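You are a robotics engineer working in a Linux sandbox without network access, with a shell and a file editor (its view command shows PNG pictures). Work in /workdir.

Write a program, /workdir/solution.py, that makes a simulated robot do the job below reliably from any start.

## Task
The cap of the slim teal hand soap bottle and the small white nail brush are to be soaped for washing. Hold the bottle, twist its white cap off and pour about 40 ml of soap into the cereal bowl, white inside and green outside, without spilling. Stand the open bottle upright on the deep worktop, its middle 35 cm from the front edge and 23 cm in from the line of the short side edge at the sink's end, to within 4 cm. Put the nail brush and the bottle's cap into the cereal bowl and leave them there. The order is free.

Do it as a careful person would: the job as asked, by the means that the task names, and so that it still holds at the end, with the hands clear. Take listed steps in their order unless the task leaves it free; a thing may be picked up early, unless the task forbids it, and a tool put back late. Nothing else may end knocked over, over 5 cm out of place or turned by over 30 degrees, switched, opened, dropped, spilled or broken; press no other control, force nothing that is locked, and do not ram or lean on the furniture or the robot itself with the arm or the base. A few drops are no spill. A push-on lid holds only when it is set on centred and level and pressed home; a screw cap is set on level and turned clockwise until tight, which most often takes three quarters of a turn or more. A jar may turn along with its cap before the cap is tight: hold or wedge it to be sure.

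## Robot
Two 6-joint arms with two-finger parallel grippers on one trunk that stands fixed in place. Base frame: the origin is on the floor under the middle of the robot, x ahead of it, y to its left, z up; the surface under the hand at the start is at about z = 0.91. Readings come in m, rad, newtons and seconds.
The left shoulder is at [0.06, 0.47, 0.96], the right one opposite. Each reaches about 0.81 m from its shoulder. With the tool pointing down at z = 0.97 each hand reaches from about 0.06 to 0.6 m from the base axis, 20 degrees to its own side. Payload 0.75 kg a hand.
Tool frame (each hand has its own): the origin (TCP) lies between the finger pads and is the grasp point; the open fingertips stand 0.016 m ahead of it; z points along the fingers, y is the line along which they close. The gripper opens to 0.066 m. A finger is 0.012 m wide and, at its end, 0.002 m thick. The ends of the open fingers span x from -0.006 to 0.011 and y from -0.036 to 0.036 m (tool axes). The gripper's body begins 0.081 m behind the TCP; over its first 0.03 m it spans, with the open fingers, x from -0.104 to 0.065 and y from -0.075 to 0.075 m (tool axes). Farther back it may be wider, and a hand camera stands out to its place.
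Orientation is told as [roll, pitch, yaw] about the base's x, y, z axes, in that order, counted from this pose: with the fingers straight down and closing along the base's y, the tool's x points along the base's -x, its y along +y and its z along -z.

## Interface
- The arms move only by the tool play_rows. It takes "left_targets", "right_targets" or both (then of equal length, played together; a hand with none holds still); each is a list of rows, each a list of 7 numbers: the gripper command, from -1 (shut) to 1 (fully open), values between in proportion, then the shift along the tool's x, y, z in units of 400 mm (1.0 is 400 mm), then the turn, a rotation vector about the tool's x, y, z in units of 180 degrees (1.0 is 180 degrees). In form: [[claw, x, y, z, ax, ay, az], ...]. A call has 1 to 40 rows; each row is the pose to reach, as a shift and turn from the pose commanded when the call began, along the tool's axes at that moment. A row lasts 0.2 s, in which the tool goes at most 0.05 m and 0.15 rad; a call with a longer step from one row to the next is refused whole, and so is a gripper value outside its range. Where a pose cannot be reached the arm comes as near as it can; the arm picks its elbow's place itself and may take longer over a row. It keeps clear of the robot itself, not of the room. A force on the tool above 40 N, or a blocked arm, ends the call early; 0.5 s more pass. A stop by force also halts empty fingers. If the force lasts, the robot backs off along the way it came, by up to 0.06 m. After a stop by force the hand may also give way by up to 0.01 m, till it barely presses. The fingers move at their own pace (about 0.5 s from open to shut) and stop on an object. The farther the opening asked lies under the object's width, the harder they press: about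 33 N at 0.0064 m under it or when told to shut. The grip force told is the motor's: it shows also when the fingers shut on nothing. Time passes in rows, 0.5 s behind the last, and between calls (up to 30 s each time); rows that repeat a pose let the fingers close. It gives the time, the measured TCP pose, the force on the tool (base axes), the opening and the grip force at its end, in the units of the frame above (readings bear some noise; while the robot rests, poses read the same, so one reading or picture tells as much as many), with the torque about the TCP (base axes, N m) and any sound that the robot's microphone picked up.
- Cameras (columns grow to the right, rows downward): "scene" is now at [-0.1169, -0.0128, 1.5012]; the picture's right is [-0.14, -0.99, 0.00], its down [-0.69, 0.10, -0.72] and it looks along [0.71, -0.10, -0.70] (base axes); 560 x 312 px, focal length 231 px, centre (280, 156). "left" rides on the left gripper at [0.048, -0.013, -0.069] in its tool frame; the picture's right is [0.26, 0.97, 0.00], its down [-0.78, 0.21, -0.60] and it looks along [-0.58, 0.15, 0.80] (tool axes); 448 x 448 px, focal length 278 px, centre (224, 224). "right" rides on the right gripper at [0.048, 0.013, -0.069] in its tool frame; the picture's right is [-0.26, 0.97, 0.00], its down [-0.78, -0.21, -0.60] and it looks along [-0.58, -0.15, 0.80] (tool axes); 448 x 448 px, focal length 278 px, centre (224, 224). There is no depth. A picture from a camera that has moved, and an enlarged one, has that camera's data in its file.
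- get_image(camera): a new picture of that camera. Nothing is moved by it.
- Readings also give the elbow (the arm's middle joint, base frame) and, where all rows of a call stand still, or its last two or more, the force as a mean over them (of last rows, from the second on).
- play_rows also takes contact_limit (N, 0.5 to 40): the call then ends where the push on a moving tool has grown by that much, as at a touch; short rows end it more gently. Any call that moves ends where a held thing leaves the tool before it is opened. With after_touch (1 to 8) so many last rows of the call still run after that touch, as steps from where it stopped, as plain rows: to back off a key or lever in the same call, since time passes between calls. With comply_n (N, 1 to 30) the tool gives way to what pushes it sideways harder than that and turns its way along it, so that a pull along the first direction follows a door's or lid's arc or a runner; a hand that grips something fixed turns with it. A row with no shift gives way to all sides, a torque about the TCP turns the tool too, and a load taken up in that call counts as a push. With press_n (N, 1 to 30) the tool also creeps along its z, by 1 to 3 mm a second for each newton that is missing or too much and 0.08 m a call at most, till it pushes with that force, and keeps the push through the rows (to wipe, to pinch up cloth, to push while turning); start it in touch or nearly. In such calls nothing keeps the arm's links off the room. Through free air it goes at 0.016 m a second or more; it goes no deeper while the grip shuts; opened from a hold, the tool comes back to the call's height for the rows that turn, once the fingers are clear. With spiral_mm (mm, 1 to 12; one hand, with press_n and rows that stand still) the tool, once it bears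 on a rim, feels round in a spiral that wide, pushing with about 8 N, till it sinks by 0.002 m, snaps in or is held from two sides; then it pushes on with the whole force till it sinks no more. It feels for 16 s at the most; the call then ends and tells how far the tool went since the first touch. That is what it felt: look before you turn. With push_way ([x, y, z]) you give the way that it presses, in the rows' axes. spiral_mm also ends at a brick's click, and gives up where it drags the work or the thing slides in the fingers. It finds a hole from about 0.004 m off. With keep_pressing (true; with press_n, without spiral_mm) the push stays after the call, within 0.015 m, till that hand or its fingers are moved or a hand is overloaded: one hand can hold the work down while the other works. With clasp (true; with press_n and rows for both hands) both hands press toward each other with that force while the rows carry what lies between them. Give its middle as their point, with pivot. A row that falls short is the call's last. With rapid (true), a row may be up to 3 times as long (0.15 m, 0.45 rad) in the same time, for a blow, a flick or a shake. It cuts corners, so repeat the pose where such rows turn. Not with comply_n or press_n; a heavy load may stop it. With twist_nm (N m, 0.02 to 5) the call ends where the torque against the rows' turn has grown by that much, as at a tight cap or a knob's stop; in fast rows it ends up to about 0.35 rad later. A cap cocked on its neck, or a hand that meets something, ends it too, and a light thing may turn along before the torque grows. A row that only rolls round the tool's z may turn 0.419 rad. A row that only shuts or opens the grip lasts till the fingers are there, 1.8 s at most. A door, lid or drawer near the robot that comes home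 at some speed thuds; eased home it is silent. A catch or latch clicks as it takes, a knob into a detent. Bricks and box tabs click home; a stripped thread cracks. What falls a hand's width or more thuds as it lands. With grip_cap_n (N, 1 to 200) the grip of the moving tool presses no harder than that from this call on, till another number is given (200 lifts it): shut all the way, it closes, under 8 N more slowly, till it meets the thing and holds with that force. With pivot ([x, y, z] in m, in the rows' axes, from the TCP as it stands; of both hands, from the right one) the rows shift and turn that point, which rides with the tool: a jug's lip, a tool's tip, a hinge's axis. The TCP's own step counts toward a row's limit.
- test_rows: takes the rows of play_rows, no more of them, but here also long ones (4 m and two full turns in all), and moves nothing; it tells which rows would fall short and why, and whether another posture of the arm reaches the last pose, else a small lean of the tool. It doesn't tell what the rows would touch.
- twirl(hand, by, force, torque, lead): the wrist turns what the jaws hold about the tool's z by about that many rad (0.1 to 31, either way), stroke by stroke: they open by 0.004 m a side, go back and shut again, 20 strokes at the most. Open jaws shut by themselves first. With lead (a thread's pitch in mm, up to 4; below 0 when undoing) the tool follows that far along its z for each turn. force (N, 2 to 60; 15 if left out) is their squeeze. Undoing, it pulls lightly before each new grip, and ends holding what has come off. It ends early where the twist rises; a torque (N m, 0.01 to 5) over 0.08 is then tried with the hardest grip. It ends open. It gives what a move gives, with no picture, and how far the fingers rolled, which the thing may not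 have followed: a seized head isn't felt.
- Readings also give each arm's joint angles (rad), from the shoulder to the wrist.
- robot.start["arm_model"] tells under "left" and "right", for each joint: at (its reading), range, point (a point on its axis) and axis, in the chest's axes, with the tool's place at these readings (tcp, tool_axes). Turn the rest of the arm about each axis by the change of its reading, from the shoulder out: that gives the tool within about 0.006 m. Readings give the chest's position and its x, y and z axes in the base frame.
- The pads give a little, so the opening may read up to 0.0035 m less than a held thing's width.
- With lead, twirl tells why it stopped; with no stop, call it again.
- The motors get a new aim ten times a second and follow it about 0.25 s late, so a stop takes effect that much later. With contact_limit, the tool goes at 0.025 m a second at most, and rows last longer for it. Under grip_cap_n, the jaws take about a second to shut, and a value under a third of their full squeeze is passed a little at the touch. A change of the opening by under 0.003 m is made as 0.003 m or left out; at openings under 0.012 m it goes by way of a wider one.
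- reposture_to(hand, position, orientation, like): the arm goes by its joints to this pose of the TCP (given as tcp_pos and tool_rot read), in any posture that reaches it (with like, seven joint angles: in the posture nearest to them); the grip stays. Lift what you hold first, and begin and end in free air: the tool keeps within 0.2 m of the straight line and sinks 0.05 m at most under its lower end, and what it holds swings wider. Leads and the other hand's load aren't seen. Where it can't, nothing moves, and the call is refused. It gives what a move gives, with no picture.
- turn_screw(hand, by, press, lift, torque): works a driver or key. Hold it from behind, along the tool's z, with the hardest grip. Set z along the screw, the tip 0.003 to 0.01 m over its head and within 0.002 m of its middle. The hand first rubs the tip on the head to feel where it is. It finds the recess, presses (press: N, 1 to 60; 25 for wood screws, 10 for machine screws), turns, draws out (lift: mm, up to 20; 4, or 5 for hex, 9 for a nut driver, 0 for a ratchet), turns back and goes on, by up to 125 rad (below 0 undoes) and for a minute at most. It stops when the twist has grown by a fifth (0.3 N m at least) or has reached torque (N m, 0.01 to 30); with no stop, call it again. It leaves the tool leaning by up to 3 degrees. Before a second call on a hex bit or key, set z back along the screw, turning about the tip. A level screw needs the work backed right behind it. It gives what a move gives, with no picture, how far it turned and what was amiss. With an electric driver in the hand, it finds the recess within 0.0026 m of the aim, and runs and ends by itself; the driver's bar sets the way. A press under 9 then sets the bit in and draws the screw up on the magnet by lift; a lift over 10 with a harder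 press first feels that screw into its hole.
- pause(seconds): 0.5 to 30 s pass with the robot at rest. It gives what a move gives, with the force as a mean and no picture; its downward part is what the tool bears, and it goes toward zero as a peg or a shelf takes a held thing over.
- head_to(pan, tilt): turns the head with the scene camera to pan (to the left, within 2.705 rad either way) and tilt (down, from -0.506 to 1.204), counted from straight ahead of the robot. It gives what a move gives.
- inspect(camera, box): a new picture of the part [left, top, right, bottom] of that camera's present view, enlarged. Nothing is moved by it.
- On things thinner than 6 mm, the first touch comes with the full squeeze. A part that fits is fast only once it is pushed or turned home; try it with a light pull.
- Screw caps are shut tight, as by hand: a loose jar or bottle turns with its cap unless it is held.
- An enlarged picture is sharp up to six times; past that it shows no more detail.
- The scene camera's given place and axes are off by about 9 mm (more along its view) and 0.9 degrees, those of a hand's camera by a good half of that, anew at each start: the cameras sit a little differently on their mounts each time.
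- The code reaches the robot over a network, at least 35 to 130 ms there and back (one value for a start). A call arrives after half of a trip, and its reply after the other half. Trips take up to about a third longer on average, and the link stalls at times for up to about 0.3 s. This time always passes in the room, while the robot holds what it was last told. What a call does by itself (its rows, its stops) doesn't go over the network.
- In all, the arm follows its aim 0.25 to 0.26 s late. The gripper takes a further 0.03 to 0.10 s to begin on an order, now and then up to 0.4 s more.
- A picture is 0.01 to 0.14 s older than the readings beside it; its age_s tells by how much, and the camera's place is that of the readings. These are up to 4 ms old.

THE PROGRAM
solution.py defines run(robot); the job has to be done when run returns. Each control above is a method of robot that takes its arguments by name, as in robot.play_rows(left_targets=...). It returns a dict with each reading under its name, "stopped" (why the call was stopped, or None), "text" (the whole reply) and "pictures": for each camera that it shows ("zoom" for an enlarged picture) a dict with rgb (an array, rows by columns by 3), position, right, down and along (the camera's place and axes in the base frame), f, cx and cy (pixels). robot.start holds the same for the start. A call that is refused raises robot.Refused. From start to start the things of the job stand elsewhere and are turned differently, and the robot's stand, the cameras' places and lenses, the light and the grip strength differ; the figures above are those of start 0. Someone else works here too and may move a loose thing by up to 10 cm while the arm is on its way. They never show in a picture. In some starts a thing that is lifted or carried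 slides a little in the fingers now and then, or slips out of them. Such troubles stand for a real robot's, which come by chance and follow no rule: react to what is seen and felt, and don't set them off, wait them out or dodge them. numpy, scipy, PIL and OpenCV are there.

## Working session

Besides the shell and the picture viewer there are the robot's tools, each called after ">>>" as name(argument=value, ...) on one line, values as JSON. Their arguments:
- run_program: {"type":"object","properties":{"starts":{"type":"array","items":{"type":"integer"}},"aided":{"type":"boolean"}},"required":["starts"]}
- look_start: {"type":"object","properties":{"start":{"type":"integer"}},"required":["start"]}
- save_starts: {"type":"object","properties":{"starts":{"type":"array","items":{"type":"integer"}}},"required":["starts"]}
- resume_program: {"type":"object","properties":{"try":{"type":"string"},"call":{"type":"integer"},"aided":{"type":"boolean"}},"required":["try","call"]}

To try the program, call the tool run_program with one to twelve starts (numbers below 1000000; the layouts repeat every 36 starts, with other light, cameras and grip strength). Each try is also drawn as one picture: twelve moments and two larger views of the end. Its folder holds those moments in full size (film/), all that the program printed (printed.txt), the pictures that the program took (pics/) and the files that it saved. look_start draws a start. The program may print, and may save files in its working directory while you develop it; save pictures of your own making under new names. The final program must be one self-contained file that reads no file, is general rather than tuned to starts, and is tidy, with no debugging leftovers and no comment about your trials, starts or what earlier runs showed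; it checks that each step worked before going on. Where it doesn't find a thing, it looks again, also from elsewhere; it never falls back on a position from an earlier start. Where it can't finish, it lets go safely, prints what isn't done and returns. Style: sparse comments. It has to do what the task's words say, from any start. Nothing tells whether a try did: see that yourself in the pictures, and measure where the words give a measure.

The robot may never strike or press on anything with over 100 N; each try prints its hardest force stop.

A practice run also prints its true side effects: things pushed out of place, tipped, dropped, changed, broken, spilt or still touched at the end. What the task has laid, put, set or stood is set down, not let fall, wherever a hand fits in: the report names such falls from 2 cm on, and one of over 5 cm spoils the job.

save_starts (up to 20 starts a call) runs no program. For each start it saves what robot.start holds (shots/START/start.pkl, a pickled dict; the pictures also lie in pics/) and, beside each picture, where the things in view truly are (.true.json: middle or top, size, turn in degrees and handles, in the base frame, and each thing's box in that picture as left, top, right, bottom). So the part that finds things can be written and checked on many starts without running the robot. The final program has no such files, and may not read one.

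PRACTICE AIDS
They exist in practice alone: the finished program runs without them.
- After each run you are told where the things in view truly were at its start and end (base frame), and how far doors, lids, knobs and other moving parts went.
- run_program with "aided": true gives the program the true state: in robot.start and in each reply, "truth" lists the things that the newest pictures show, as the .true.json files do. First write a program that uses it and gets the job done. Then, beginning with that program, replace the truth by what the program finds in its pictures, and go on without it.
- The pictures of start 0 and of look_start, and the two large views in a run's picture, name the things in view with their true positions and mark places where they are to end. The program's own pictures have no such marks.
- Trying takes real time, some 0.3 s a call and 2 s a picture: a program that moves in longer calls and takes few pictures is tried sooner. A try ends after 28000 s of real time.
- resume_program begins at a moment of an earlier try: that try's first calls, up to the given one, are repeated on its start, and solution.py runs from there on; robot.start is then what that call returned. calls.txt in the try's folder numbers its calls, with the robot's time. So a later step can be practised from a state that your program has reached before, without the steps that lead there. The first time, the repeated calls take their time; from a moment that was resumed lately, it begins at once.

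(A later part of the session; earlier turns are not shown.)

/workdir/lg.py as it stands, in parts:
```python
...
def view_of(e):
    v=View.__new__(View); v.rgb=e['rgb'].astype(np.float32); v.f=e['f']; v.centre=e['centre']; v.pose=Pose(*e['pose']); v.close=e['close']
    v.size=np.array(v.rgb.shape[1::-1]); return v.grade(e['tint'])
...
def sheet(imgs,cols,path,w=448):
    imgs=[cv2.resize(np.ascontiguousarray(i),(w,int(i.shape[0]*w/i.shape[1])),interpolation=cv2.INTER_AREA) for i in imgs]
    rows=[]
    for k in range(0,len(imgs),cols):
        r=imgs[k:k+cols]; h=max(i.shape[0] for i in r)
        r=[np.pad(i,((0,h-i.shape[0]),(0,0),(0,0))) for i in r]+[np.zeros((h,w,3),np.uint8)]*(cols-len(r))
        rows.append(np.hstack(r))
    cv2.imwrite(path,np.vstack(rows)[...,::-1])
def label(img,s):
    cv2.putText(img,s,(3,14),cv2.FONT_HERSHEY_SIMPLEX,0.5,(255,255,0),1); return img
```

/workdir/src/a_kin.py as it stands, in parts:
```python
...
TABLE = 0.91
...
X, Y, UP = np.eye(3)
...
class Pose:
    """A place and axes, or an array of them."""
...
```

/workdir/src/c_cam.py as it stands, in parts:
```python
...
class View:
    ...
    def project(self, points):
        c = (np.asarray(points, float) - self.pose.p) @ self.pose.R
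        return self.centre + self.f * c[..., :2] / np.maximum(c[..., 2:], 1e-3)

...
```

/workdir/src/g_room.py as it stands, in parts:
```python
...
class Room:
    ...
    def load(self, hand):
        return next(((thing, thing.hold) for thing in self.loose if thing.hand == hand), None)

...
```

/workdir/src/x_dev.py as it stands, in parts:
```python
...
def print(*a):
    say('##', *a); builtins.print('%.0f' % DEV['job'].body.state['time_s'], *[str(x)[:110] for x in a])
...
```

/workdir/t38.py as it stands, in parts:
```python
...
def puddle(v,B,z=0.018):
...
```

>>> run_program(starts=[4,6,8,12,15,16,17,18,20,22,23,25], aided=true)

```text
start 4: the program ran to its end; ended at 354 s after 265 calls; force stops 0; side effects: none; picture: runs/027_start4/film.png
truly, at the start (base frame, m): hand soap bottle middle [0.518, -0.12, 0.991], turned 2.0 degrees; cereal bowl middle [0.355, -0.196, 0.944], turned -104.0 degrees; deep worktop top [0.64, 0.27, 0.91], turned -90.0 degrees; nail brush middle [0.372, -0.025, 0.929], turned 75.0 degrees; lid middle [0.518, -0.12, 1.068], turned 2.0 degrees; mug middle [0.37, 0.432, 0.957], turned -90.0 degrees; mug middle [0.37, 0.582, 0.957], turned -90.0 degrees; scrubbing brush middle [0.37, 0.293, 0.952], turned -90.0 degrees; tumbler middle [0.37, 0.75, 0.956], turned -90.0 degrees; side plate middle [0.613, 0.44, 0.92], turned -90.0 degrees; wide utensil drawer middle [0.465, 0.518, 0.756], slid to 0.0 (shut 0.0, open 0.42); spoon middle [0.605, 0.297, 0.919], turned -10.0 degrees
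truly, at the end (base frame, m): hand soap bottle middle [0.609, -0.149, 0.991], turned -10.0 degrees; cereal bowl middle [0.355, -0.196, 0.944], turned -104.0 degrees; deep worktop top [0.64, 0.27, 0.91], turned -90.0 degrees; nail brush middle [0.353, -0.193, 0.94], turned 44.0 degrees; lid middle [0.371, -0.213, 0.928], turned -56.0 degrees; mug middle [0.37, 0.432, 0.957], turned -90.0 degrees; mug middle [0.37, 0.582, 0.957], turned -90.0 degrees; scrubbing brush middle [0.37, 0.293, 0.952], turned -90.0 degrees; tumbler middle [0.37, 0.75, 0.956], turned -90.0 degrees; side plate middle [0.613, 0.44, 0.92], turned -90.0 degrees; wide utensil drawer middle [0.465, 0.518, 0.756], slid to 0.0 (shut 0.0, open 0.42); spoon middle [0.605, 0.297, 0.919], turned -10.0 degrees
truly, parts that move: wide utensil drawer slides from 0 (shut) to 420 (open) mm: 0 at the start, 0 to 0 on the way, 0 at the end; soap pump slides from 0 (shut) to 13 (open) mm: -0 at the start, -0 to -0 on the way, -0 at the end; kettle lid turns from 0 (shut) to 82 (open) degrees: -0 at the start, -0 to -0 on the way, -0 at the end; cutlery drawer slides from 0 (shut) to 420 (open) mm: 0 at the start, 0 to 0 on the way, 0 at the end
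END 353 s, poured 43.5 off goal 9

start 6: the program ran to its end; ended at 335 s after 253 calls; force stops 0; side effects: none; picture: runs/027_start6/film.png
truly, at the start (base frame, m): hand soap bottle middle [0.556, -0.027, 0.991], turned 180.0 degrees; cereal bowl middle [0.404, -0.235, 0.944], turned -96.0 degrees; deep worktop top [0.64, 0.32, 0.91], turned -90.0 degrees; nail brush middle [0.37, 0.169, 0.929], turned 50.0 degrees; lid middle [0.556, -0.027, 1.068], turned 180.0 degrees; mug middle [0.37, 0.482, 0.957], turned -90.0 degrees; scrubbing brush middle [0.37, 0.343, 0.952], turned -90.0 degrees; mug middle [0.37, 0.632, 0.957], turned -90.0 degrees; side plate middle [0.613, 0.49, 0.92], turned -90.0 degrees; potato middle [0.585, 0.235, 0.939], turned -70.0 degrees; spoon middle [0.605, 0.347, 0.919], turned -10.0 degrees; wide utensil drawer middle [0.465, 0.568, 0.756], slid to 0.0 (shut 0.0, open 0.42)
truly, at the end (base frame, m): hand soap bottle middle [0.606, -0.095, 0.991], turned 167.0 degrees; cereal bowl middle [0.404, -0.235, 0.944], turned -96.0 degrees; deep worktop top [0.64, 0.32, 0.91], turned -90.0 degrees; nail brush middle [0.399, -0.232, 0.948], turned 150.0 degrees; lid middle [0.418, -0.251, 0.925], turned 71.0 degrees; mug middle [0.37, 0.482, 0.957], turned -90.0 degrees; scrubbing brush middle [0.37, 0.343, 0.952], turned -90.0 degrees; mug middle [0.37, 0.632, 0.957], turned -90.0 degrees; side plate middle [0.613, 0.49, 0.92], turned -90.0 degrees; tumbler middle [0.37, 0.8, 0.956], turned -90.0 degrees; potato middle [0.585, 0.235, 0.939], turned -70.0 degrees; spoon middle [0.605, 0.347, 0.919], turned -10.0 degrees; wide utensil drawer middle [0.465, 0.568, 0.756], slid to 0.0 (shut 0.0, open 0.42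)
truly, parts that move: wide utensil drawer slides from 0 (shut) to 420 (open) mm: 0 at the start, 0 to 0 on the way, 0 at the end; soap pump slides from 0 (shut) to 13 (open) mm: -0 at the start, -0 to -0 on the way, -0 at the end; kettle lid turns from 0 (shut) to 82 (open) degrees: -0 at the start, -0 to -0 on the way, -0 at the end; cutlery drawer slides from 0 (shut) to 420 (open) mm: 0 at the start, 0 to 0 on the way, 0 at the end; towel drawer slides from 0 (shut) to 420 (open) mm: 0 at the start, 0 to 0 on the way, 0 at the end
END 328 s, poured 48.3 off goal 8

start 8: the program ran to its end; ended at 308 s after 232 calls; force stops 0; side effects: none; picture: runs/027_start8/film.png
truly, at the start (base frame, m): hand soap bottle middle [0.556, 0.16, 0.991], turned -149.0 degrees; cereal bowl middle [0.334, -0.014, 0.944], turned 143.0 degrees; deep worktop top [0.64, 0.52, 0.91], turned -90.0 degrees; nail brush middle [0.351, 0.185, 0.929], turned -72.0 degrees; lid middle [0.556, 0.16, 1.068], turned -149.0 degrees; cucumber end middle [0.575, 0.335, 0.933], turned -90.0 degrees; scrubbing brush middle [0.37, 0.543, 0.952], turned -90.0 degrees; carrot top middle [0.6, 0.29, 0.933], turned -90.0 degrees
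truly, at the end (base frame, m): hand soap bottle middle [0.608, 0.1, 0.991], turned 166.0 degrees; cereal bowl middle [0.334, -0.014, 0.944], turned 143.0 degrees; deep worktop top [0.64, 0.52, 0.91], turned -90.0 degrees; nail brush middle [0.33, -0.026, 0.952], turned -112.0 degrees; lid middle [0.32, -0.014, 0.925], turned 48.0 degrees; scrubbing brush middle [0.37, 0.543, 0.952], turned -90.0 degrees; mug middle [0.37, 0.682, 0.957], turned -90.0 degrees; potato middle [0.585, 0.435, 0.939], turned -70.0 degrees; cucumber end middle [0.575, 0.335, 0.933], turned -90.0 degrees; carrot top middle [0.6, 0.29, 0.933], turned -90.0 degrees; spoon middle [0.605, 0.547, 0.919], turned -10.0 degrees; plastic board middle [0.63, 0.36, 0.915], turned -90.0 degrees; potato middle [0.66, 0.415, 0.939], turned -20.0 degrees; mug middle [0.37, 0.832, 0.957], turned -90.0 degrees; squeezed lime half middle [0.65, 0.325, 0.932], turned -90.0 degrees; side plate middle [0.613, 0.69, 0.92], turned -90.0 degrees
truly, parts that move: cutlery drawer slides from 0 (shut) to 420 (open) mm: 0 at the start, 0 to 0 on the way, 0 at the end; kettle lid turns from 0 (shut) to 82 (open) degrees: -0 at the start, -0 to -0 on the way, -0 at the end; towel drawer slides from 0 (shut) to 420 (open) mm: 0 at the start, 0 to 0 on the way, 0 at the end
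END 301 s, poured 43.1 off goal 8

start 12: the program ran to its end; ended at 398 s after 329 calls; force stops 0; side effects: none; picture: runs/027_start12/film.png
truly, at the start (base frame, m): hand soap bottle middle [0.58, 0.022, 0.991], turned -59.0 degrees; cereal bowl middle [0.429, -0.114, 0.944], turned -39.0 degrees; deep worktop top [0.69, 0.37, 0.91], turned -90.0 degrees; nail brush middle [0.417, 0.167, 0.929], turned -120.0 degrees; lid middle [0.58, 0.022, 1.068], turned -59.0 degrees; scrubbing brush middle [0.42, 0.393, 0.952], turned -90.0 degrees; cucumber end middle [0.625, 0.185, 0.933], turned -90.0 degrees
truly, at the end (base frame, m): hand soap bottle middle [0.655, -0.053, 0.991], turned 59.0 degrees; cereal bowl middle [0.429, -0.114, 0.944], turned -39.0 degrees; deep worktop top [0.69, 0.37, 0.91], turned -90.0 degrees; nail brush middle [0.418, -0.118, 0.944], turned -74.0 degrees; scrubbing brush middle [0.42, 0.393, 0.952], turned -90.0 degrees; mug middle [0.42, 0.532, 0.957], turned -90.0 degrees; mug middle [0.42, 0.682, 0.957], turned -90.0 degrees; potato middle [0.635, 0.285, 0.939], turned -70.0 degrees; side plate middle [0.663, 0.54, 0.92], turned -90.0 degrees
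truly, parts that move: cutlery drawer slides from 0 (shut) to 420 (open) mm: 0 at the start, 0 to 0 on the way, 0 at the end; kettle lid turns from 0 (shut) to 82 (open) degrees: -0 at the start, -0 to -0 on the way, -0 at the end
264 Trouble in standing the bottle in its place: the bottle isn't where it was
END 390 s, poured 41.8 off goal 6

start 15: the program ran to its end; ended at 213 s after 176 calls; force stops 0; side effects: none; picture: runs/027_start15/film.png
truly, at the start (base frame, m): hand soap bottle middle [0.53, -0.08, 0.991], turned 0.0 degrees; cereal bowl middle [0.457, -0.245, 0.944], turned 143.0 degrees; deep worktop top [0.64, 0.32, 0.91], turned -90.0 degrees; nail brush middle [0.394, -0.028, 0.929], turned 54.0 degrees; lid middle [0.53, -0.08, 1.068], turned 0.0 degrees; mug middle [0.37, 0.482, 0.957], turned -90.0 degrees; scrubbing brush middle [0.37, 0.343, 0.952], turned -90.0 degrees; mug middle [0.37, 0.632, 0.957], turned -90.0 degrees; side plate middle [0.613, 0.49, 0.92], turned -90.0 degrees; tumbler middle [0.37, 0.8, 0.956], turned -90.0 degrees; potato middle [0.585, 0.235, 0.939], turned -70.0 degrees; spoon middle [0.605, 0.347, 0.919], turned -10.0 degrees; wide utensil drawer middle [0.465, 0.568, 0.756], slid to 0.0 (shut 0.0, open 0.42)
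truly, at the end (base frame, m): hand soap bottle middle [0.665, -0.164, 0.991], turned 64.0 degrees; cereal bowl middle [0.457, -0.245, 0.944], turned 143.0 degrees; deep worktop top [0.64, 0.32, 0.91], turned -90.0 degrees; nail brush middle [0.394, -0.028, 0.929], turned 54.0 degrees; lid middle [0.312, 0.187, 0.917], turned 37.0 degrees; mug middle [0.37, 0.482, 0.957], turned -90.0 degrees; scrubbing brush middle [0.37, 0.343, 0.952], turned -90.0 degrees; mug middle [0.37, 0.632, 0.957], turned -90.0 degrees; side plate middle [0.613, 0.49, 0.92], turned -90.0 degrees; tumbler middle [0.37, 0.8, 0.956], turned -90.0 degrees; potato middle [0.585, 0.235, 0.939], turned -70.0 degrees; spoon middle [0.605, 0.347, 0.919], turned -10.0 degrees; wide utensil drawer middle [0.465, 0.568, 0.756], slid to 0.0 (shut 0.0, open 0.42)
truly, parts that move: wide utensil drawer slides from 0 (shut) to 420 (open) mm: 0 at the start, 0 to 0 on the way, 0 at the end; soap pump slides from 0 (shut) to 13 (open) mm: -0 at the start, -0 to -0 on the way, -0 at the end; kettle lid turns from 0 (shut) to 82 (open) degrees: -0 at the start, -0 to -0 on the way, -0 at the end; cutlery drawer slides from 0 (shut) to 420 (open) mm: 0 at the start, 0 to 0 on the way, 0 at the end; kettle switch turns from 0 (shut) to 14 (open) degrees: 0 at the start, 0 to 0 on the way, 0 at the end
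154 Trouble in pouring the soap: the bottle has slid in the fingers
164 Trouble in pouring the soap: no clear way for the right arm
164 Trouble in pouring the soap: no clear way for the right arm
164 Trouble in pouring the soap: no clear way for the right arm
164 Trouble in pouring the soap: no clear way for the right arm
164 Trouble in pouring the soap: no clear way for the right arm
205 Not done: pouring the soap
205 Not done: standing the bottle in its place
205 Not done: putting the cap in the bowl
205 Not done: putting the nail brush in the bowl
END 205 s, poured 0.0 off goal 91

start 16: the program ran to its end; ended at 415 s after 335 calls; force stops 0; side effects: none; picture: runs/027_start16/film.png
truly, at the start (base frame, m): hand soap bottle middle [0.59, -0.04, 0.991], turned -136.0 degrees; cereal bowl middle [0.421, -0.136, 0.944], turned -135.0 degrees; deep worktop top [0.69, 0.37, 0.91], turned -90.0 degrees; nail brush middle [0.375, 0.149, 0.929], turned -167.0 degrees; lid middle [0.59, -0.04, 1.068], turned -136.0 degrees; mug middle [0.42, 0.532, 0.957], turned -90.0 degrees; scrubbing brush middle [0.42, 0.393, 0.952], turned -90.0 degrees; mug middle [0.42, 0.682, 0.957], turned -90.0 degrees; potato middle [0.635, 0.285, 0.939], turned -70.0 degrees; side plate middle [0.663, 0.54, 0.92], turned -90.0 degrees
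truly, at the end (base frame, m): hand soap bottle middle [0.659, -0.052, 0.991], turned -115.0 degrees; cereal bowl middle [0.421, -0.136, 0.944], turned -135.0 degrees; deep worktop top [0.69, 0.37, 0.91], turned -90.0 degrees; nail brush middle [0.409, -0.151, 0.939], turned 141.0 degrees; mug middle [0.42, 0.532, 0.957], turned -90.0 degrees; scrubbing brush middle [0.42, 0.393, 0.952], turned -90.0 degrees; mug middle [0.42, 0.682, 0.957], turned -90.0 degrees; side plate middle [0.663, 0.54, 0.92], turned -90.0 degrees; potato middle [0.635, 0.285, 0.939], turned -70.0 degrees; tumbler middle [0.42, 0.85, 0.956], turned -90.0 degrees
truly, parts that move: cutlery drawer slides from 0 (shut) to 420 (open) mm: 0 at the start, 0 to 0 on the way, 0 at the end; kettle lid turns from 0 (shut) to 82 (open) degrees: -0 at the start, -0 to -0 on the way, -0 at the end; towel drawer slides from 0 (shut) to 420 (open) mm: 0 at the start, 0 to 0 on the way, 0 at the end
END 407 s, poured 45.2 off goal 9

start 17: the program ran to its end; ended at 423 s after 370 calls; force stops 0; side effects: none; picture: runs/027_start17/film.png
truly, at the start (base frame, m): hand soap bottle middle [0.559, -0.084, 0.991], turned 173.0 degrees; cereal bowl middle [0.384, -0.129, 0.944], turned 18.0 degrees; deep worktop top [0.64, 0.32, 0.91], turned -90.0 degrees; nail brush middle [0.398, 0.104, 0.929], turned 4.0 degrees; lid middle [0.559, -0.084, 1.068], turned 173.0 degrees; mug middle [0.37, 0.482, 0.957], turned -90.0 degrees; scrubbing brush middle [0.37, 0.343, 0.952], turned -90.0 degrees; mug middle [0.37, 0.632, 0.957], turned -90.0 degrees; side plate middle [0.613, 0.49, 0.92], turned -90.0 degrees; tumbler middle [0.37, 0.8, 0.956], turned -90.0 degrees; potato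 middle [0.585, 0.235, 0.939], turned -70.0 degrees; spoon middle [0.605, 0.347, 0.919], turned -10.0 degrees
truly, at the end (base frame, m): hand soap bottle middle [0.61, -0.105, 0.991], turned -99.0 degrees; cereal bowl middle [0.384, -0.129, 0.944], turned 18.0 degrees; deep worktop top [0.64, 0.32, 0.91], turned -90.0 degrees; nail brush middle [0.384, -0.129, 0.939], turned -44.0 degrees; lid middle [0.364, -0.149, 0.93], turned -176.0 degrees; mug middle [0.37, 0.482, 0.957], turned -90.0 degrees; scrubbing brush middle [0.37, 0.343, 0.952], turned -90.0 degrees; mug middle [0.37, 0.632, 0.957], turned -90.0 degrees; side plate middle [0.613, 0.49, 0.92], turned -90.0 degrees; tumbler middle [0.37, 0.8, 0.956], turned -90.0 degrees; potato middle [0.585, 0.235, 0.939], turned -70.0 degrees; spoon middle [0.605, 0.347, 0.919], turned -10.0 degrees; wide utensil drawer middle [0.465, 0.568, 0.756], slid to 0.0 (shut 0.0, open 0.42)
truly, parts that move: wide utensil drawer slides from 0 (shut) to 420 (open) mm: 0 at the start, 0 to 0 on the way, 0 at the end; soap pump slides from 0 (shut) to 13 (open) mm: -0 at the start, -0 to -0 on the way, -0 at the end; kettle lid turns from 0 (shut) to 82 (open) degrees: -0 at the start, -0 to -0 on the way, -0 at the end; cutlery drawer slides from 0 (shut) to 420 (open) mm: 0 at the start, 0 to 0 on the way, 0 at the end
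79 Trouble in unscrewing the cap: the bottle isn't where it was
96 Trouble in unscrewing the cap: the bottle isn't where it was
113 Trouble in unscrewing the cap: the bottle isn't where it was
END 416 s, poured 46.0 off goal 11

start 18: the program ran to its end; ended at 443 s after 344 calls; force stops 0; side effects: none; picture: runs/027_start18/film.png
truly, at the start (base frame, m): hand soap bottle middle [0.515, 0.067, 0.991], turned 91.0 degrees; cereal bowl middle [0.412, -0.153, 0.944], turned -102.0 degrees; deep worktop top [0.64, 0.42, 0.91], turned -90.0 degrees; nail brush middle [0.478, 0.175, 0.929], turned 51.0 degrees; lid middle [0.515, 0.067, 1.068], turned 91.0 degrees; scrubbing brush middle [0.37, 0.443, 0.952], turned -90.0 degrees; cucumber end middle [0.575, 0.235, 0.933], turned -90.0 degrees; carrot top middle [0.6, 0.19, 0.933], turned -90.0 degrees
truly, at the end (base frame, m): hand soap bottle middle [0.6, 0.0, 0.991], turned 15.0 degrees; cereal bowl middle [0.412, -0.153, 0.944], turned -102.0 degrees; deep worktop top [0.64, 0.42, 0.91], turned -90.0 degrees; nail brush middle [0.404, -0.154, 0.951], turned -23.0 degrees; scrubbing brush middle [0.37, 0.443, 0.952], turned -90.0 degrees; mug middle [0.37, 0.582, 0.957], turned -90.0 degrees; mug middle [0.37, 0.732, 0.957], turned -90.0 degrees; potato middle [0.585, 0.335, 0.939], turned -70.0 degrees; side plate middle [0.613, 0.59, 0.92], turned -90.0 degrees; spoon middle [0.605, 0.447, 0.919], turned -10.0 degrees; cucumber end middle [0.575, 0.235, 0.933], turned -90.0 degrees; potato middle [0.66, 0.315, 0.939], turned -20.0 degrees; plastic board middle [0.63, 0.26, 0.915], turned -90.0 degrees
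truly, parts that move: cutlery drawer slides from 0 (shut) to 420 (open) mm: 0 at the start, 0 to 0 on the way, 0 at the end; kettle lid turns from 0 (shut) to 82 (open) degrees: -0 at the start, -0 to -0 on the way, -0 at the end; towel drawer slides from 0 (shut) to 420 (open) mm: 0 at the start, 0 to 0 on the way, 0 at the end
END 435 s, poured 45.2 off goal 0

start 20: the program ran to its end; ended at 391 s after 300 calls; force stops 0; side effects: none; picture: runs/027_start20/film.png
truly, at the start (base frame, m): hand soap bottle middle [0.553, -0.069, 0.991], turned 42.0 degrees; cereal bowl middle [0.343, -0.162, 0.944], turned 174.0 degrees; deep worktop top [0.64, 0.42, 0.91], turned -90.0 degrees; nail brush middle [0.378, 0.243, 0.929], turned 12.0 degrees; lid middle [0.553, -0.069, 1.068], turned 42.0 degrees; scrubbing brush middle [0.37, 0.443, 0.952], turned -90.0 degrees; mug middle [0.37, 0.582, 0.957], turned -90.0 degrees; mug middle [0.37, 0.732, 0.957], turned -90.0 degrees; potato middle [0.585, 0.335, 0.939], turned -70.0 degrees; side plate middle [0.613, 0.59, 0.92], turned -90.0 degrees; spoon middle [0.605, 0.447, 0.919], turned -10.0 degrees; cucumber end middle [0.575, 0.235, 0.933], turned -90.0 degrees; potato middle [0.66, 0.315, 0.939], turned -20.0 degrees
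truly, at the end (base frame, m): hand soap bottle middle [0.608, 0.001, 0.991], turned 54.0 degrees; cereal bowl middle [0.343, -0.162, 0.944], turned 174.0 degrees; deep worktop top [0.64, 0.42, 0.91], turned -90.0 degrees; nail brush middle [0.329, -0.154, 0.938], turned -121.0 degrees; lid middle [0.366, -0.163, 0.928], turned 18.0 degrees; scrubbing brush middle [0.37, 0.443, 0.952], turned -90.0 degrees; mug middle [0.37, 0.582, 0.957], turned -90.0 degrees; mug middle [0.37, 0.732, 0.957], turned -90.0 degrees; potato middle [0.585, 0.335, 0.939], turned -70.0 degrees; side plate middle [0.613, 0.59, 0.92], turned -90.0 degrees; spoon middle [0.605, 0.447, 0.919], turned -10.0 degrees; cucumber end middle [0.575, 0.235, 0.933], turned -90.0 degrees; potato middle [0.66, 0.315, 0.939], turned -20.0 degrees
truly, parts that move: kettle lid turns from 0 (shut) to 82 (open) degrees: -0 at the start, -0 to -0 on the way, -0 at the end; cutlery drawer slides from 0 (shut) to 420 (open) mm: 0 at the start, 0 to 0 on the way, 0 at the end; towel drawer slides from 0 (shut) to 420 (open) mm: 0 at the start, 0 to 0 on the way, 0 at the end
END 383 s, poured 39.1 off goal 8

start 22: the program ran to its end; ended at 205 s after 155 calls; force stops 0; side effects: none; picture: runs/027_start22/film.png
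truly, at the start (base frame, m): hand soap bottle middle [0.517, -0.078, 0.991], turned -94.0 degrees; cereal bowl middle [0.363, -0.198, 0.944], turned 19.0 degrees; deep worktop top [0.64, 0.32, 0.91], turned -90.0 degrees; nail brush middle [0.414, 0.055, 0.929], turned 58.0 degrees; lid middle [0.517, -0.078, 1.068], turned -94.0 degrees; mug middle [0.37, 0.482, 0.957], turned -90.0 degrees; scrubbing brush middle [0.37, 0.343, 0.952], turned -90.0 degrees; mug middle [0.37, 0.632, 0.957], turned -90.0 degrees; side plate middle [0.613, 0.49, 0.92], turned -90.0 degrees; tumbler middle [0.37, 0.8, 0.956], turned -90.0 degrees; potato middle [0.585, 0.235, 0.939], turned -70.0 degrees; spoon middle [0.605, 0.347, 0.919], turned -10.0 degrees; wide utensil drawer middle [0.465, 0.568, 0.756], slid to 0.0 (shut 0.0, open 0.42)
truly, at the end (base frame, m): hand soap bottle middle [0.592, -0.263, 0.991], turned 162.0 degrees; cereal bowl middle [0.363, -0.198, 0.944], turned 19.0 degrees; deep worktop top [0.64, 0.32, 0.91], turned -90.0 degrees; nail brush middle [0.414, 0.055, 0.929], turned 58.0 degrees; lid middle [0.311, 0.185, 0.917], turned -146.0 degrees; mug middle [0.37, 0.482, 0.957], turned -90.0 degrees; scrubbing brush middle [0.37, 0.343, 0.952], turned -90.0 degrees; mug middle [0.37, 0.632, 0.957], turned -90.0 degrees; side plate middle [0.613, 0.49, 0.92], turned -90.0 degrees; tumbler middle [0.37, 0.8, 0.956], turned -90.0 degrees; potato middle [0.585, 0.235, 0.939], turned -70.0 degrees; spoon middle [0.605, 0.347, 0.919], turned -10.0 degrees; wide utensil drawer middle [0.465, 0.568, 0.756], slid to 0.0 (shut 0.0, open 0.42)
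truly, parts that move: wide utensil drawer slides from 0 (shut) to 420 (open) mm: 0 at the start, 0 to 0 on the way, 0 at the end; soap pump slides from 0 (shut) to 13 (open) mm: -0 at the start, -0 to -0 on the way, -0 at the end; kettle lid turns from 0 (shut) to 82 (open) degrees: -0 at the start, -0 to -0 on the way, -0 at the end; cutlery drawer slides from 0 (shut) to 420 (open) mm: 0 at the start, 0 to 0 on the way, 0 at the end
147 Trouble in pouring the soap: the bottle has slid in the fingers
160 Trouble in pouring the soap: no clear way for the right arm
160 Trouble in pouring the soap: no clear way for the right arm
160 Trouble in pouring the soap: no clear way for the right arm
160 Trouble in pouring the soap: no clear way for the right arm
160 Trouble in pouring the soap: no clear way for the right arm
199 Not done: pouring the soap
199 Not done: standing the bottle in its place
199 Not done: putting the cap in the bowl
199 Not done: putting the nail brush in the bowl
END 199 s, poured 0.0 off goal 163

start 23: the program ran to its end; ended at 370 s after 272 calls; force stops 0; side effects: none; picture: runs/027_start23/film.png
truly, at the start (base frame, m): hand soap bottle middle [0.515, 0.11, 0.991], turned -73.0 degrees; cereal bowl middle [0.522, -0.062, 0.944], turned 9.0 degrees; deep worktop top [0.64, 0.52, 0.91], turned -90.0 degrees; nail brush middle [0.366, 0.309, 0.929], turned -1.0 degrees; lid middle [0.515, 0.11, 1.068], turned -73.0 degrees; cucumber end middle [0.575, 0.335, 0.933], turned -90.0 degrees
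truly, at the end (base frame, m): hand soap bottle middle [0.603, 0.094, 0.991], turned -13.0 degrees; cereal bowl middle [0.522, -0.062, 0.944], turned 9.0 degrees; deep worktop top [0.64, 0.52, 0.91], turned -90.0 degrees; nail brush middle [0.53, -0.08, 0.939], turned -156.0 degrees; lid middle [0.523, -0.042, 0.925], turned -63.0 degrees; scrubbing brush middle [0.37, 0.543, 0.952], turned -90.0 degrees; mug middle [0.37, 0.682, 0.957], turned -90.0 degrees; potato middle [0.585, 0.435, 0.939], turned -70.0 degrees; cucumber end middle [0.575, 0.335, 0.933], turned -90.0 degrees; carrot top middle [0.6, 0.29, 0.933], turned -90.0 degrees; spoon middle [0.605, 0.547, 0.919], turned -10.0 degrees; plastic board middle [0.63, 0.36, 0.915], turned -90.0 degrees; potato middle [0.66, 0.415, 0.939], turned -20.0 degrees; squeezed lime half middle [0.65, 0.325, 0.932], turned -90.0 degrees; mug middle [0.37, 0.832, 0.957], turned -90.0 degrees; side plate middle [0.613, 0.69, 0.92], turned -90.0 degrees
truly, parts that move: cutlery drawer slides from 0 (shut) to 420 (open) mm: 0 at the start, 0 to 0 on the way, 0 at the end; kettle lid turns from 0 (shut) to 82 (open) degrees: -0 at the start, -0 to -0 on the way, -0 at the end; towel drawer slides from 0 (shut) to 420 (open) mm: 0 at the start, 0 to 0 on the way, 0 at the end
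END 362 s, poured 39.6 off goal 7

start 25: the program ran to its end; ended at 354 s after 261 calls; force stops 0; side effects: none; picture: runs/027_start25/film.png
truly, at the start (base frame, m): hand soap bottle middle [0.542, 0.14, 0.991], turned -173.0 degrees; cereal bowl middle [0.368, 0.082, 0.944], turned 87.0 degrees; nail brush middle [0.376, 0.288, 0.929], turned -92.0 degrees; lid middle [0.542, 0.14, 1.068], turned -173.0 degrees; cucumber end middle [0.575, 0.335, 0.933], turned -90.0 degrees; scrubbing brush middle [0.37, 0.543, 0.952], turned -90.0 degrees; carrot top middle [0.6, 0.29, 0.933], turned -90.0 degrees; potato middle [0.585, 0.435, 0.939], turned -70.0 degrees
truly, at the end (base frame, m): hand soap bottle middle [0.604, 0.092, 0.991], turned 119.0 degrees; cereal bowl middle [0.368, 0.082, 0.944], turned 87.0 degrees; deep worktop top [0.64, 0.52, 0.91], turned -90.0 degrees; nail brush middle [0.372, 0.068, 0.945], turned 7.0 degrees; lid middle [0.38, 0.099, 0.925], turned 57.0 degrees; scrubbing brush middle [0.37, 0.543, 0.952], turned -90.0 degrees; mug middle [0.37, 0.682, 0.957], turned -90.0 degrees; potato middle [0.585, 0.435, 0.939], turned -70.0 degrees; cucumber end middle [0.575, 0.335, 0.933], turned -90.0 degrees; carrot top middle [0.6, 0.29, 0.933], turned -90.0 degrees; spoon middle [0.605, 0.547, 0.919], turned -10.0 degrees; plastic board middle [0.63, 0.36, 0.915], turned -90.0 degrees; potato middle [0.66, 0.415, 0.939], turned -20.0 degrees; squeezed lime half middle [0.65, 0.325, 0.932], turned -90.0 degrees; mug middle [0.37, 0.832, 0.957], turned -90.0 degrees; side plate middle [0.613, 0.69, 0.92], turned -90.0 degrees
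truly, parts that move: cutlery drawer slides from 0 (shut) to 420 (open) mm: 0 at the start, 0 to 0 on the way, 0 at the end; kettle lid turns from 0 (shut) to 82 (open) degrees: -0 at the start, -0 to -0 on the way, -0 at the end
END 346 s, poured 49.1 off goal 9
```

```bash
cd /workdir; for s in 4 6 8 12 16 17 18 20 23 25; do echo -n "$s: "; grep -E "gauge" runs/027_start$s/dev.txt | awk '{for(i=1;i<=NF;i++) if($i=="gauge" && $(i+1)>0) printf "%s@%s ", $(i+1), $(i+3)}'; echo; done; for s in 4 6 8 12 15 16 17 18 20 22 23 25; do grep errors runs/027_start$s/dev.txt | sed -E 's/\[ *[0-9]+ +[0-9.]+\] +errors//; s/ +/ /g; s/\. / /g; s/\.\]/]/g; s/err//g; s/nail //'; done; for s in 15 22; do grep -A22 "> pour" runs/027_start$s/dev.txt | head -24 | cut -c1-170; done
```

```text
4: 2.6@85.0 6.4@86.0 7.0@86.8 13.8@87.6 20.1@88.2 29.2@88.7 30.8@88.9 35.2@89.2 42.0@89.4 43.5@89.4 
6: 0.2@81.0 4.4@83.0 5.7@83.9 13.0@84.8 16.6@85.4 20.1@85.9 24.8@86.3 28.1@86.7 48.3@86.9 48.3@86.9 
8: 1.0@83.0 5.5@84.6 6.8@85.5 13.1@86.3 19.4@86.9 27.4@87.4 47.3@87.6 43.1@87.6 
12: 0.1@85.0 9.0@87.0 11.6@87.7 15.5@88.4 19.7@88.9 25.3@89.4 28.4@89.7 45.2@89.9 41.8@89.9 
16: 2.3@83.0 7.5@84.0 12.6@84.8 14.2@85.4 17.9@86.0 23.3@86.5 31.0@86.8 35.1@87.1 34.2@87.3 44.5@87.6 45.2@87.6 
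17: 2.1@85.0 5.2@86.0 11.1@86.9 13.8@87.5 19.3@88.1 23.8@88.6 29.3@88.9 32.4@89.2 36.9@89.4 36.5@89.7 45.7@89.9 46.0@89.9 
18: 0.1@81.0 2.8@83.0 6.7@84.0 12.3@84.8 15.8@85.4 19.8@86.0 30.4@86.4 31.2@86.6 38.6@86.9 45.2@86.9 
20: 3.3@85.0 9.0@86.0 13.1@86.7 17.4@87.3 25.0@87.8 31.0@88.1 33.0@88.4 36.3@88.6 38.3@88.9 39.1@88.9 
23: 0.4@83.0 7.0@85.0 12.4@85.8 15.5@86.4 18.6@87.0 23.9@87.5 27.3@87.8 42.5@88.1 39.6@88.1 
25: 1.1@81.0 4.0@82.6 10.9@83.6 10.9@84.2 15.6@84.9 20.2@85.5 30.1@85.9 31.9@86.1 31.9@86.4 40.9@86.6 49.1@86.6 
 corner [ 9 -4] bowl  [ 5 -4] yaw 0 bottle  [ 4 -4] yaw -1 brush  [ 8 -4] yaw -4 head [1.6 0.5 5.6]
 corner [ 3 -2] bowl  [-1 -2] yaw 0 bottle  [-2 -2] yaw -1 brush  [ 2 -2] yaw -4 head [-0 4.7 1.1]
 corner [13 2] bowl  [10 1] yaw 0 bottle  [8 0] yaw -3 brush  [10 -1] yaw -2 head [ 4.2 0.4 13.2]
 corner [ 8 -1] bowl  [ 5 -2] yaw 0 bottle  [ 3 -3] yaw -3 brush  [ 6 -4] yaw -2 head [7.2 3.7 9.7]
 corner [5 0] bowl  [ 1 -0] yaw 0 bottle  [-2 -0] yaw 1 brush  [2 1] yaw -0 head [ 0.2 1.2 10.5]
 corner [ 5 -3] bowl  [ 1 -4] yaw 0 bottle  [-2 -3] yaw 1 brush  [ 2 -3] yaw -0 head [ 3.5 1.4 10.2]
 corner [11 -6] bowl  [11 -7] yaw 0 bottle  [ 7 -8] yaw -6 brush  [12 -8] yaw 7 head [-1.2 -0.1 -7.8]
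 corner [2 1] bowl  [2 1] yaw 0 bottle  [-1 -0] yaw -6 brush  [ 3 -0] yaw 7 head [ -8.7 5.8 -14.1]
 corner [1 4] bowl  [-2 3] yaw 0 bottle  [-3 3] yaw -1 brush  [1 3] yaw -4 head [ 5.7 -0.1 18.2]
 corner [6 5] bowl  [3 3] yaw 0 bottle  [1 3] yaw -1 brush  [6 4] yaw -4 head [ 5 -3.4 21.6]
 corner [-1 2] bowl  [-2 1] yaw 0 bottle  [-5 1] yaw 2 brush  [-1 1] yaw 0 head [0.5 0.1 2.7]
 corner [-1 -1] bowl  [-2 -2] yaw 0 bottle  [-5 -2] yaw 2 brush  [-1 -3] yaw 0 head [3.7 0.2 2.6]
 corner [15 -6] bowl  [12 -5] yaw 0 bottle  [10 -5] yaw -2 brush  [13 -5] yaw 0 head [1.4 0.4 7.4]
 corner [ 5 -1] bowl  [2 0] yaw 0 bottle  [0 0] yaw -2 brush  [3 0] yaw 0 head [-4.1 7.1 0.2]
 corner [-1 -4] bowl  [-5 -5] yaw 0 bottle  [-6 -6] yaw -1 brush head [1.5 0.3 6.9]
 corner [ 3 -1] bowl  [-1 -2] yaw 0 bottle  [-2 -2] yaw -1 brush head [-2 -2.7 10 ]
 corner [9 0] bowl  [7 0] yaw 0 bottle  [4 0] yaw -0 brush  [ 7 -0] yaw 0 head [-0.8 -0.3 -3.5]
 corner [ 2 -0] bowl  [-0 0] yaw 0 bottle  [-3 0] yaw -0 brush  [ 0 -0] yaw 0 head [-0.8 4.3 -8.5]
 corner [1 4] bowl  [-2 3] yaw 0 bottle  [-4 3] yaw -0 brush  [-0 3] yaw -5 head [ -3 -0.9 -10.9]
 corner [4 2] bowl  [1 1] yaw 0 bottle  [-1 1] yaw -0 brush  [3 1] yaw -5 head [-1 -2.9 -8.8]
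 corner [ 3 -4] bowl  [ 0 -3] yaw 0 bottle  [-3 -4] yaw -1 brush  [ 2 -5] yaw 5 head [-0.4 0.3 -4.5]
 corner [ 1 -2] bowl  [-2 -1] yaw 0 bottle  [-5 -2] yaw -1 brush  [-0 -3] yaw 5 head [-2.4 1.6 -6 ]
 corner [ 1 -10] bowl  [-3 -9] yaw 0 bottle  [ -5 -10] yaw 0 brush  [-1 -8] yaw 0 head [ 0.7 -0.5 -6.7]
 corner [-0 -3] bowl  [-4 -2] yaw 0 bottle  [-6 -3] yaw 0 brush  [-3 -2] yaw 0 head [-5.8 0.3 -7.6]
[118 138.4] > pour
[120 146.8]    width right bottle 0.0277 -> 0.0265
[121 146.8]    held bottle off (tool axes) [20. -3.  3.] tilt true/own 7 1 w 0.0265
[125 154.4]    held bottle off (tool axes) [19.  0.  3.] tilt true/own 7 1 w 0.0265
[126 154.4]    seat [17. -0.  4.] deg -8 sure 0.68
[126 154.4] ## Trouble in pouring the soap: the bottle has slid in the fingers
[127 154.4]    held bottle off (tool axes) [ 4.  0. -2.] tilt true/own 7 7 w 0.0265
[128 154.4]    spot nail brush head OK score 0.72 share 0.77 shift [-20.   1.] err [6. 4.] yaw -3
[128 154.4] > pour
[132 164.4]    held bottle off (tool axes) [ 4. -3. -2.] tilt true/own 1 0 w 0.0265
[132 164.4]    held cap off (tool axes) [ -598. -1158.   216.] tilt true/own 0 17 w 0.025
[132 164.4] ## Trouble in pouring the soap: no clear way for the right arm
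[133 164.4]    held cap off (tool axes) [ 3. -3.  2.] tilt true/own 14 17 w 0.025
[133 164.4]    held cap off (tool axes) [ -598. -1158.   216.] tilt true/own 0 17 w 0.025
[134 164.4]    held cap off (tool axes) [ 3. -3.  2.] tilt true/own 14 17 w 0.025
[134 164.4]    held cap off (tool axes) [ -598. -1158.   216.] tilt true/own 0 17 w 0.025
[134 164.4] > pour
[135 164.4]    held cap off (tool axes) [ 3. -3.  2.] tilt true/own 14 17 w 0.025
[135 164.4]    held cap off (tool axes) [ -598. -1158.   216.] tilt true/own 0 17 w 0.025
[135 164.4] ## Trouble in pouring the soap: no clear way for the right arm
[136 164.4]    held cap off (tool axes) [ 3. -3.  2.] tilt true/own 14 17 w 0.025
[136 164.4]    held cap off (tool axes) [ -598. -1158.   216.] tilt true/own 0 17 w 0.025
[137 164.4]    held cap off (tool axes) [ 3. -3.  2.] tilt true/own 14 17 w 0.025
[137 164.4]    held cap off (tool axes) [ -598. -1158.   216.] tilt true/own 0 17 w 0.025
[104 129.5] > pour
[107 138.1]    held bottle off (tool axes) [14. -1.  3.] tilt true/own 5 0 w 0.0274
[112 146.7]    seat [18. -0.  5.] deg -4 sure 0.62
[112 146.7] ## Trouble in pouring the soap: the bottle has slid in the fingers
[113 146.7]    held bottle off (tool axes) [-2.  1. -3.] tilt true/own 3 3 w 0.0269
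[114 146.7] > pour
[118 159.9] ## Trouble in pouring the soap: no clear way for the right arm
[120 159.9] > pour
[121 159.9] ## Trouble in pouring the soap: no clear way for the right arm
[123 159.9] > pour
[124 159.9] ## Trouble in pouring the soap: no clear way for the right arm
[126 159.9] > pour
[127 159.9] ## Trouble in pouring the soap: no clear way for the right arm
[129 159.9] > pour
[130 159.9] ## Trouble in pouring the soap: no clear way for the right arm
[130 159.9] > put_down bottle 0.88
[132 170.2]    held bottle off (tool axes) [ 1.  0. -3.] tilt true/own 1 0 w 0.0263
[133 172.4]    down 16.0 lag [ 0.3  2.6 -0.1]
[134 173.4]    down 8.0 lag [ 0.1  2.7 -0.4]
[135 174.3]    down 0.0 lag [0.7 3.  0.9]
[136 175.3]    down -8.0 lag [1.1 2.5 8.7]
[137 177.2]    grip right 0.066 0.0661 lag [1. 2. 8.]
[139 182.8] > put_down cap 0.29
[142 187.3]    left bottle [0.592, -0.263, 0.991] yaw 162.0 tilt 0 meant [ 0.594 -0.268  0.91 ]
```

```bash
cd /workdir; export OMP_NUM_THREADS=1; cat > t43.py <<'E'
from t38 import *
ims=[]
for s in sys.argv[2:]:
    run=sys.argv[1]+'_start'+s
    G={int(l[1:4]):l.split('gauge')[1].split()[0] for l in open('runs/%s/dev.txt'%run) if 'gauge' in l}
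    L=[e for e in load(run) if e['kind']=='rim' and not e['close'] and e['n'] in G]
    out=[]
    for e in L[-10:]:
        v=view_of(e); B=Pose(*e['fit']); p=puddle(v,B,0.016+B.p[2]-TABLE); out.append('%s/%.1f'%(G[e['n']],p[0][2]*1000 if p else 0))
    print(s,*out)
    for e in L[-6:]:
        v=view_of(e); B=Pose(*e['fit']); c=np.int32(v.project(B.p+.05*UP)); im=np.pad(e['rgb'],((200,200),(200,200),(0,0)))[c[1]+200-170:c[1]+200+130,c[0]+200-160:c[0]+200+160].copy()
        ims.append(label(im,s+' '+G[e['n']]))
sheet(ims,6,'v/b.png',w=320)
E
python3 t43.py 027 6 25 8 18; grep -B7 -A1 "Trouble" runs/027_start17/dev.txt runs/027_start12/dev.txt | cut -d/ -f2- | cut -c10-12,20-170
```

```text
6 0.2/0.0 4.4/16.0 5.7/18.8 13.0/28.9 16.6/34.6 20.1/35.4 24.8/37.1 28.1/37.4 48.3/43.4 48.3/43.5
25 4.0/15.5 10.9/27.5 10.9/27.6 15.6/34.8 20.2/35.8 30.1/38.7 31.9/38.9 31.9/38.9 40.9/41.3 49.1/43.2
8 0.0/0.0 0.0/0.0 1.0/8.8 5.5/18.3 6.8/20.4 13.1/32.3 19.4/35.7 27.4/37.6 47.3/43.0 43.1/41.6
18 0.1/0.0 2.8/526.6 6.7/24.3 12.3/27.8 15.8/34.6 19.8/36.0 30.4/38.7 31.2/38.8 38.6/40.6 45.2/42.7
17/-[ 46  63.5]    spot bowl hand OK score 0.77 share 0.96 shift [-17.   7.] err [-5.  2.] yaw 0
17/-[ 46  63.5]    errors corner [ 5. -1.] bowl err [2. 0.] yaw 0 bottle err [0. 0.] yaw -2 nail brush err [3. 0.] yaw 0 head [-4.1  7.1  0.2]
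17/-[ 49  63.5] > uncap
17/-[ 50  63.5] > pick bottle right 
17/-[ 52  68.4]    spot bottle hand OK score 0.54 share 0.96 shift [-8.  3.] err [-7.  3.] yaw 1
17/-[ 54  69.7]    grip right 0.066 0.0661 lag [1. 1. 4.]
17/-[ 72  78.7]    spot bottle head OK score 0.46 share 0.66 shift [51. -9.] err [44. -6.] yaw 4
17/:[ 72  78.7] ## Trouble in unscrewing the cap: the bottle isn't where it was
17/-[ 76  81.2] > uncap
17/-[ 77  81.2] > pick bottle right 
17/-[ 79  85.7]    spot bottle hand OK score 0.56 share 0.97 shift [-7.  2.] err [-7.  3.] yaw 2
17/-[ 80  86.9]    grip right 0.066 0.0661 lag [ 0.  2. -5.]
17/-[ 85  89.7]    respot bottle head no score 0.34 share 0.50 shift [ 6. -2.] err [-2.  1.] yaw -5
17/-[ 85  89.7]    spot bottle head no score 0.37 share 0.47 shift [44. -7.] err [37. -4.] yaw 0
17/-[ 99  96.5]    spot bottle head OK score 0.45 share 0.66 shift [51. -9.] err [44. -6.] yaw 1
17/:[ 99  96.5] ## Trouble in unscrewing the cap: the bottle isn't where it was
17/-[103  98.6] > uncap
17/-[104  98.6] > pick bottle right 
17/-[106 102.8]    spot bottle hand OK score 0.55 share 0.97 shift [-8.  2.] err [-7.  3.] yaw 2
17/-[107 104.0]    grip right 0.066 0.0661 lag [ 0.  2. -5.]
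17/-[125 113.0]    spot bottle head OK score 0.45 share 0.67 shift [52. -9.] err [45. -6.] yaw -0
17/:[125 113.0] ## Trouble in unscrewing the cap: the bottle isn't where it was
17/-[129 114.8] > uncap

12/-[190 253.5]    in soap cap hand True
12/-[192 253.5]    spot bottle head OK score 0.75 share 0.87 shift [16.  2.] err [-0. -0.] yaw 1
12/-[193 253.5] > stand_bottle
12/-[194 253.5] > pick bottle right 
12/-[196 256.3]    spot bottle hand OK score 0.54 share 0.90 shift [ 1. -2.] err [ 1. -2.] yaw -6
12/-[197 257.6]    grip right 0.066 0.066 lag [-1. -1.  6.]
12/-[206 263.6]    spot bottle head OK score 0.74 share 0.75 shift [-20.   0.] err [-19.  -2.] yaw -40
12/:[206 263.6] ## Trouble in standing the bottle in its place: the bottle isn't where it was
12/-[208 264.9]    spot bottle head OK score 0.74 share 0.75 shift [-20.   0.] err [-19.  -2.] yaw -40
```

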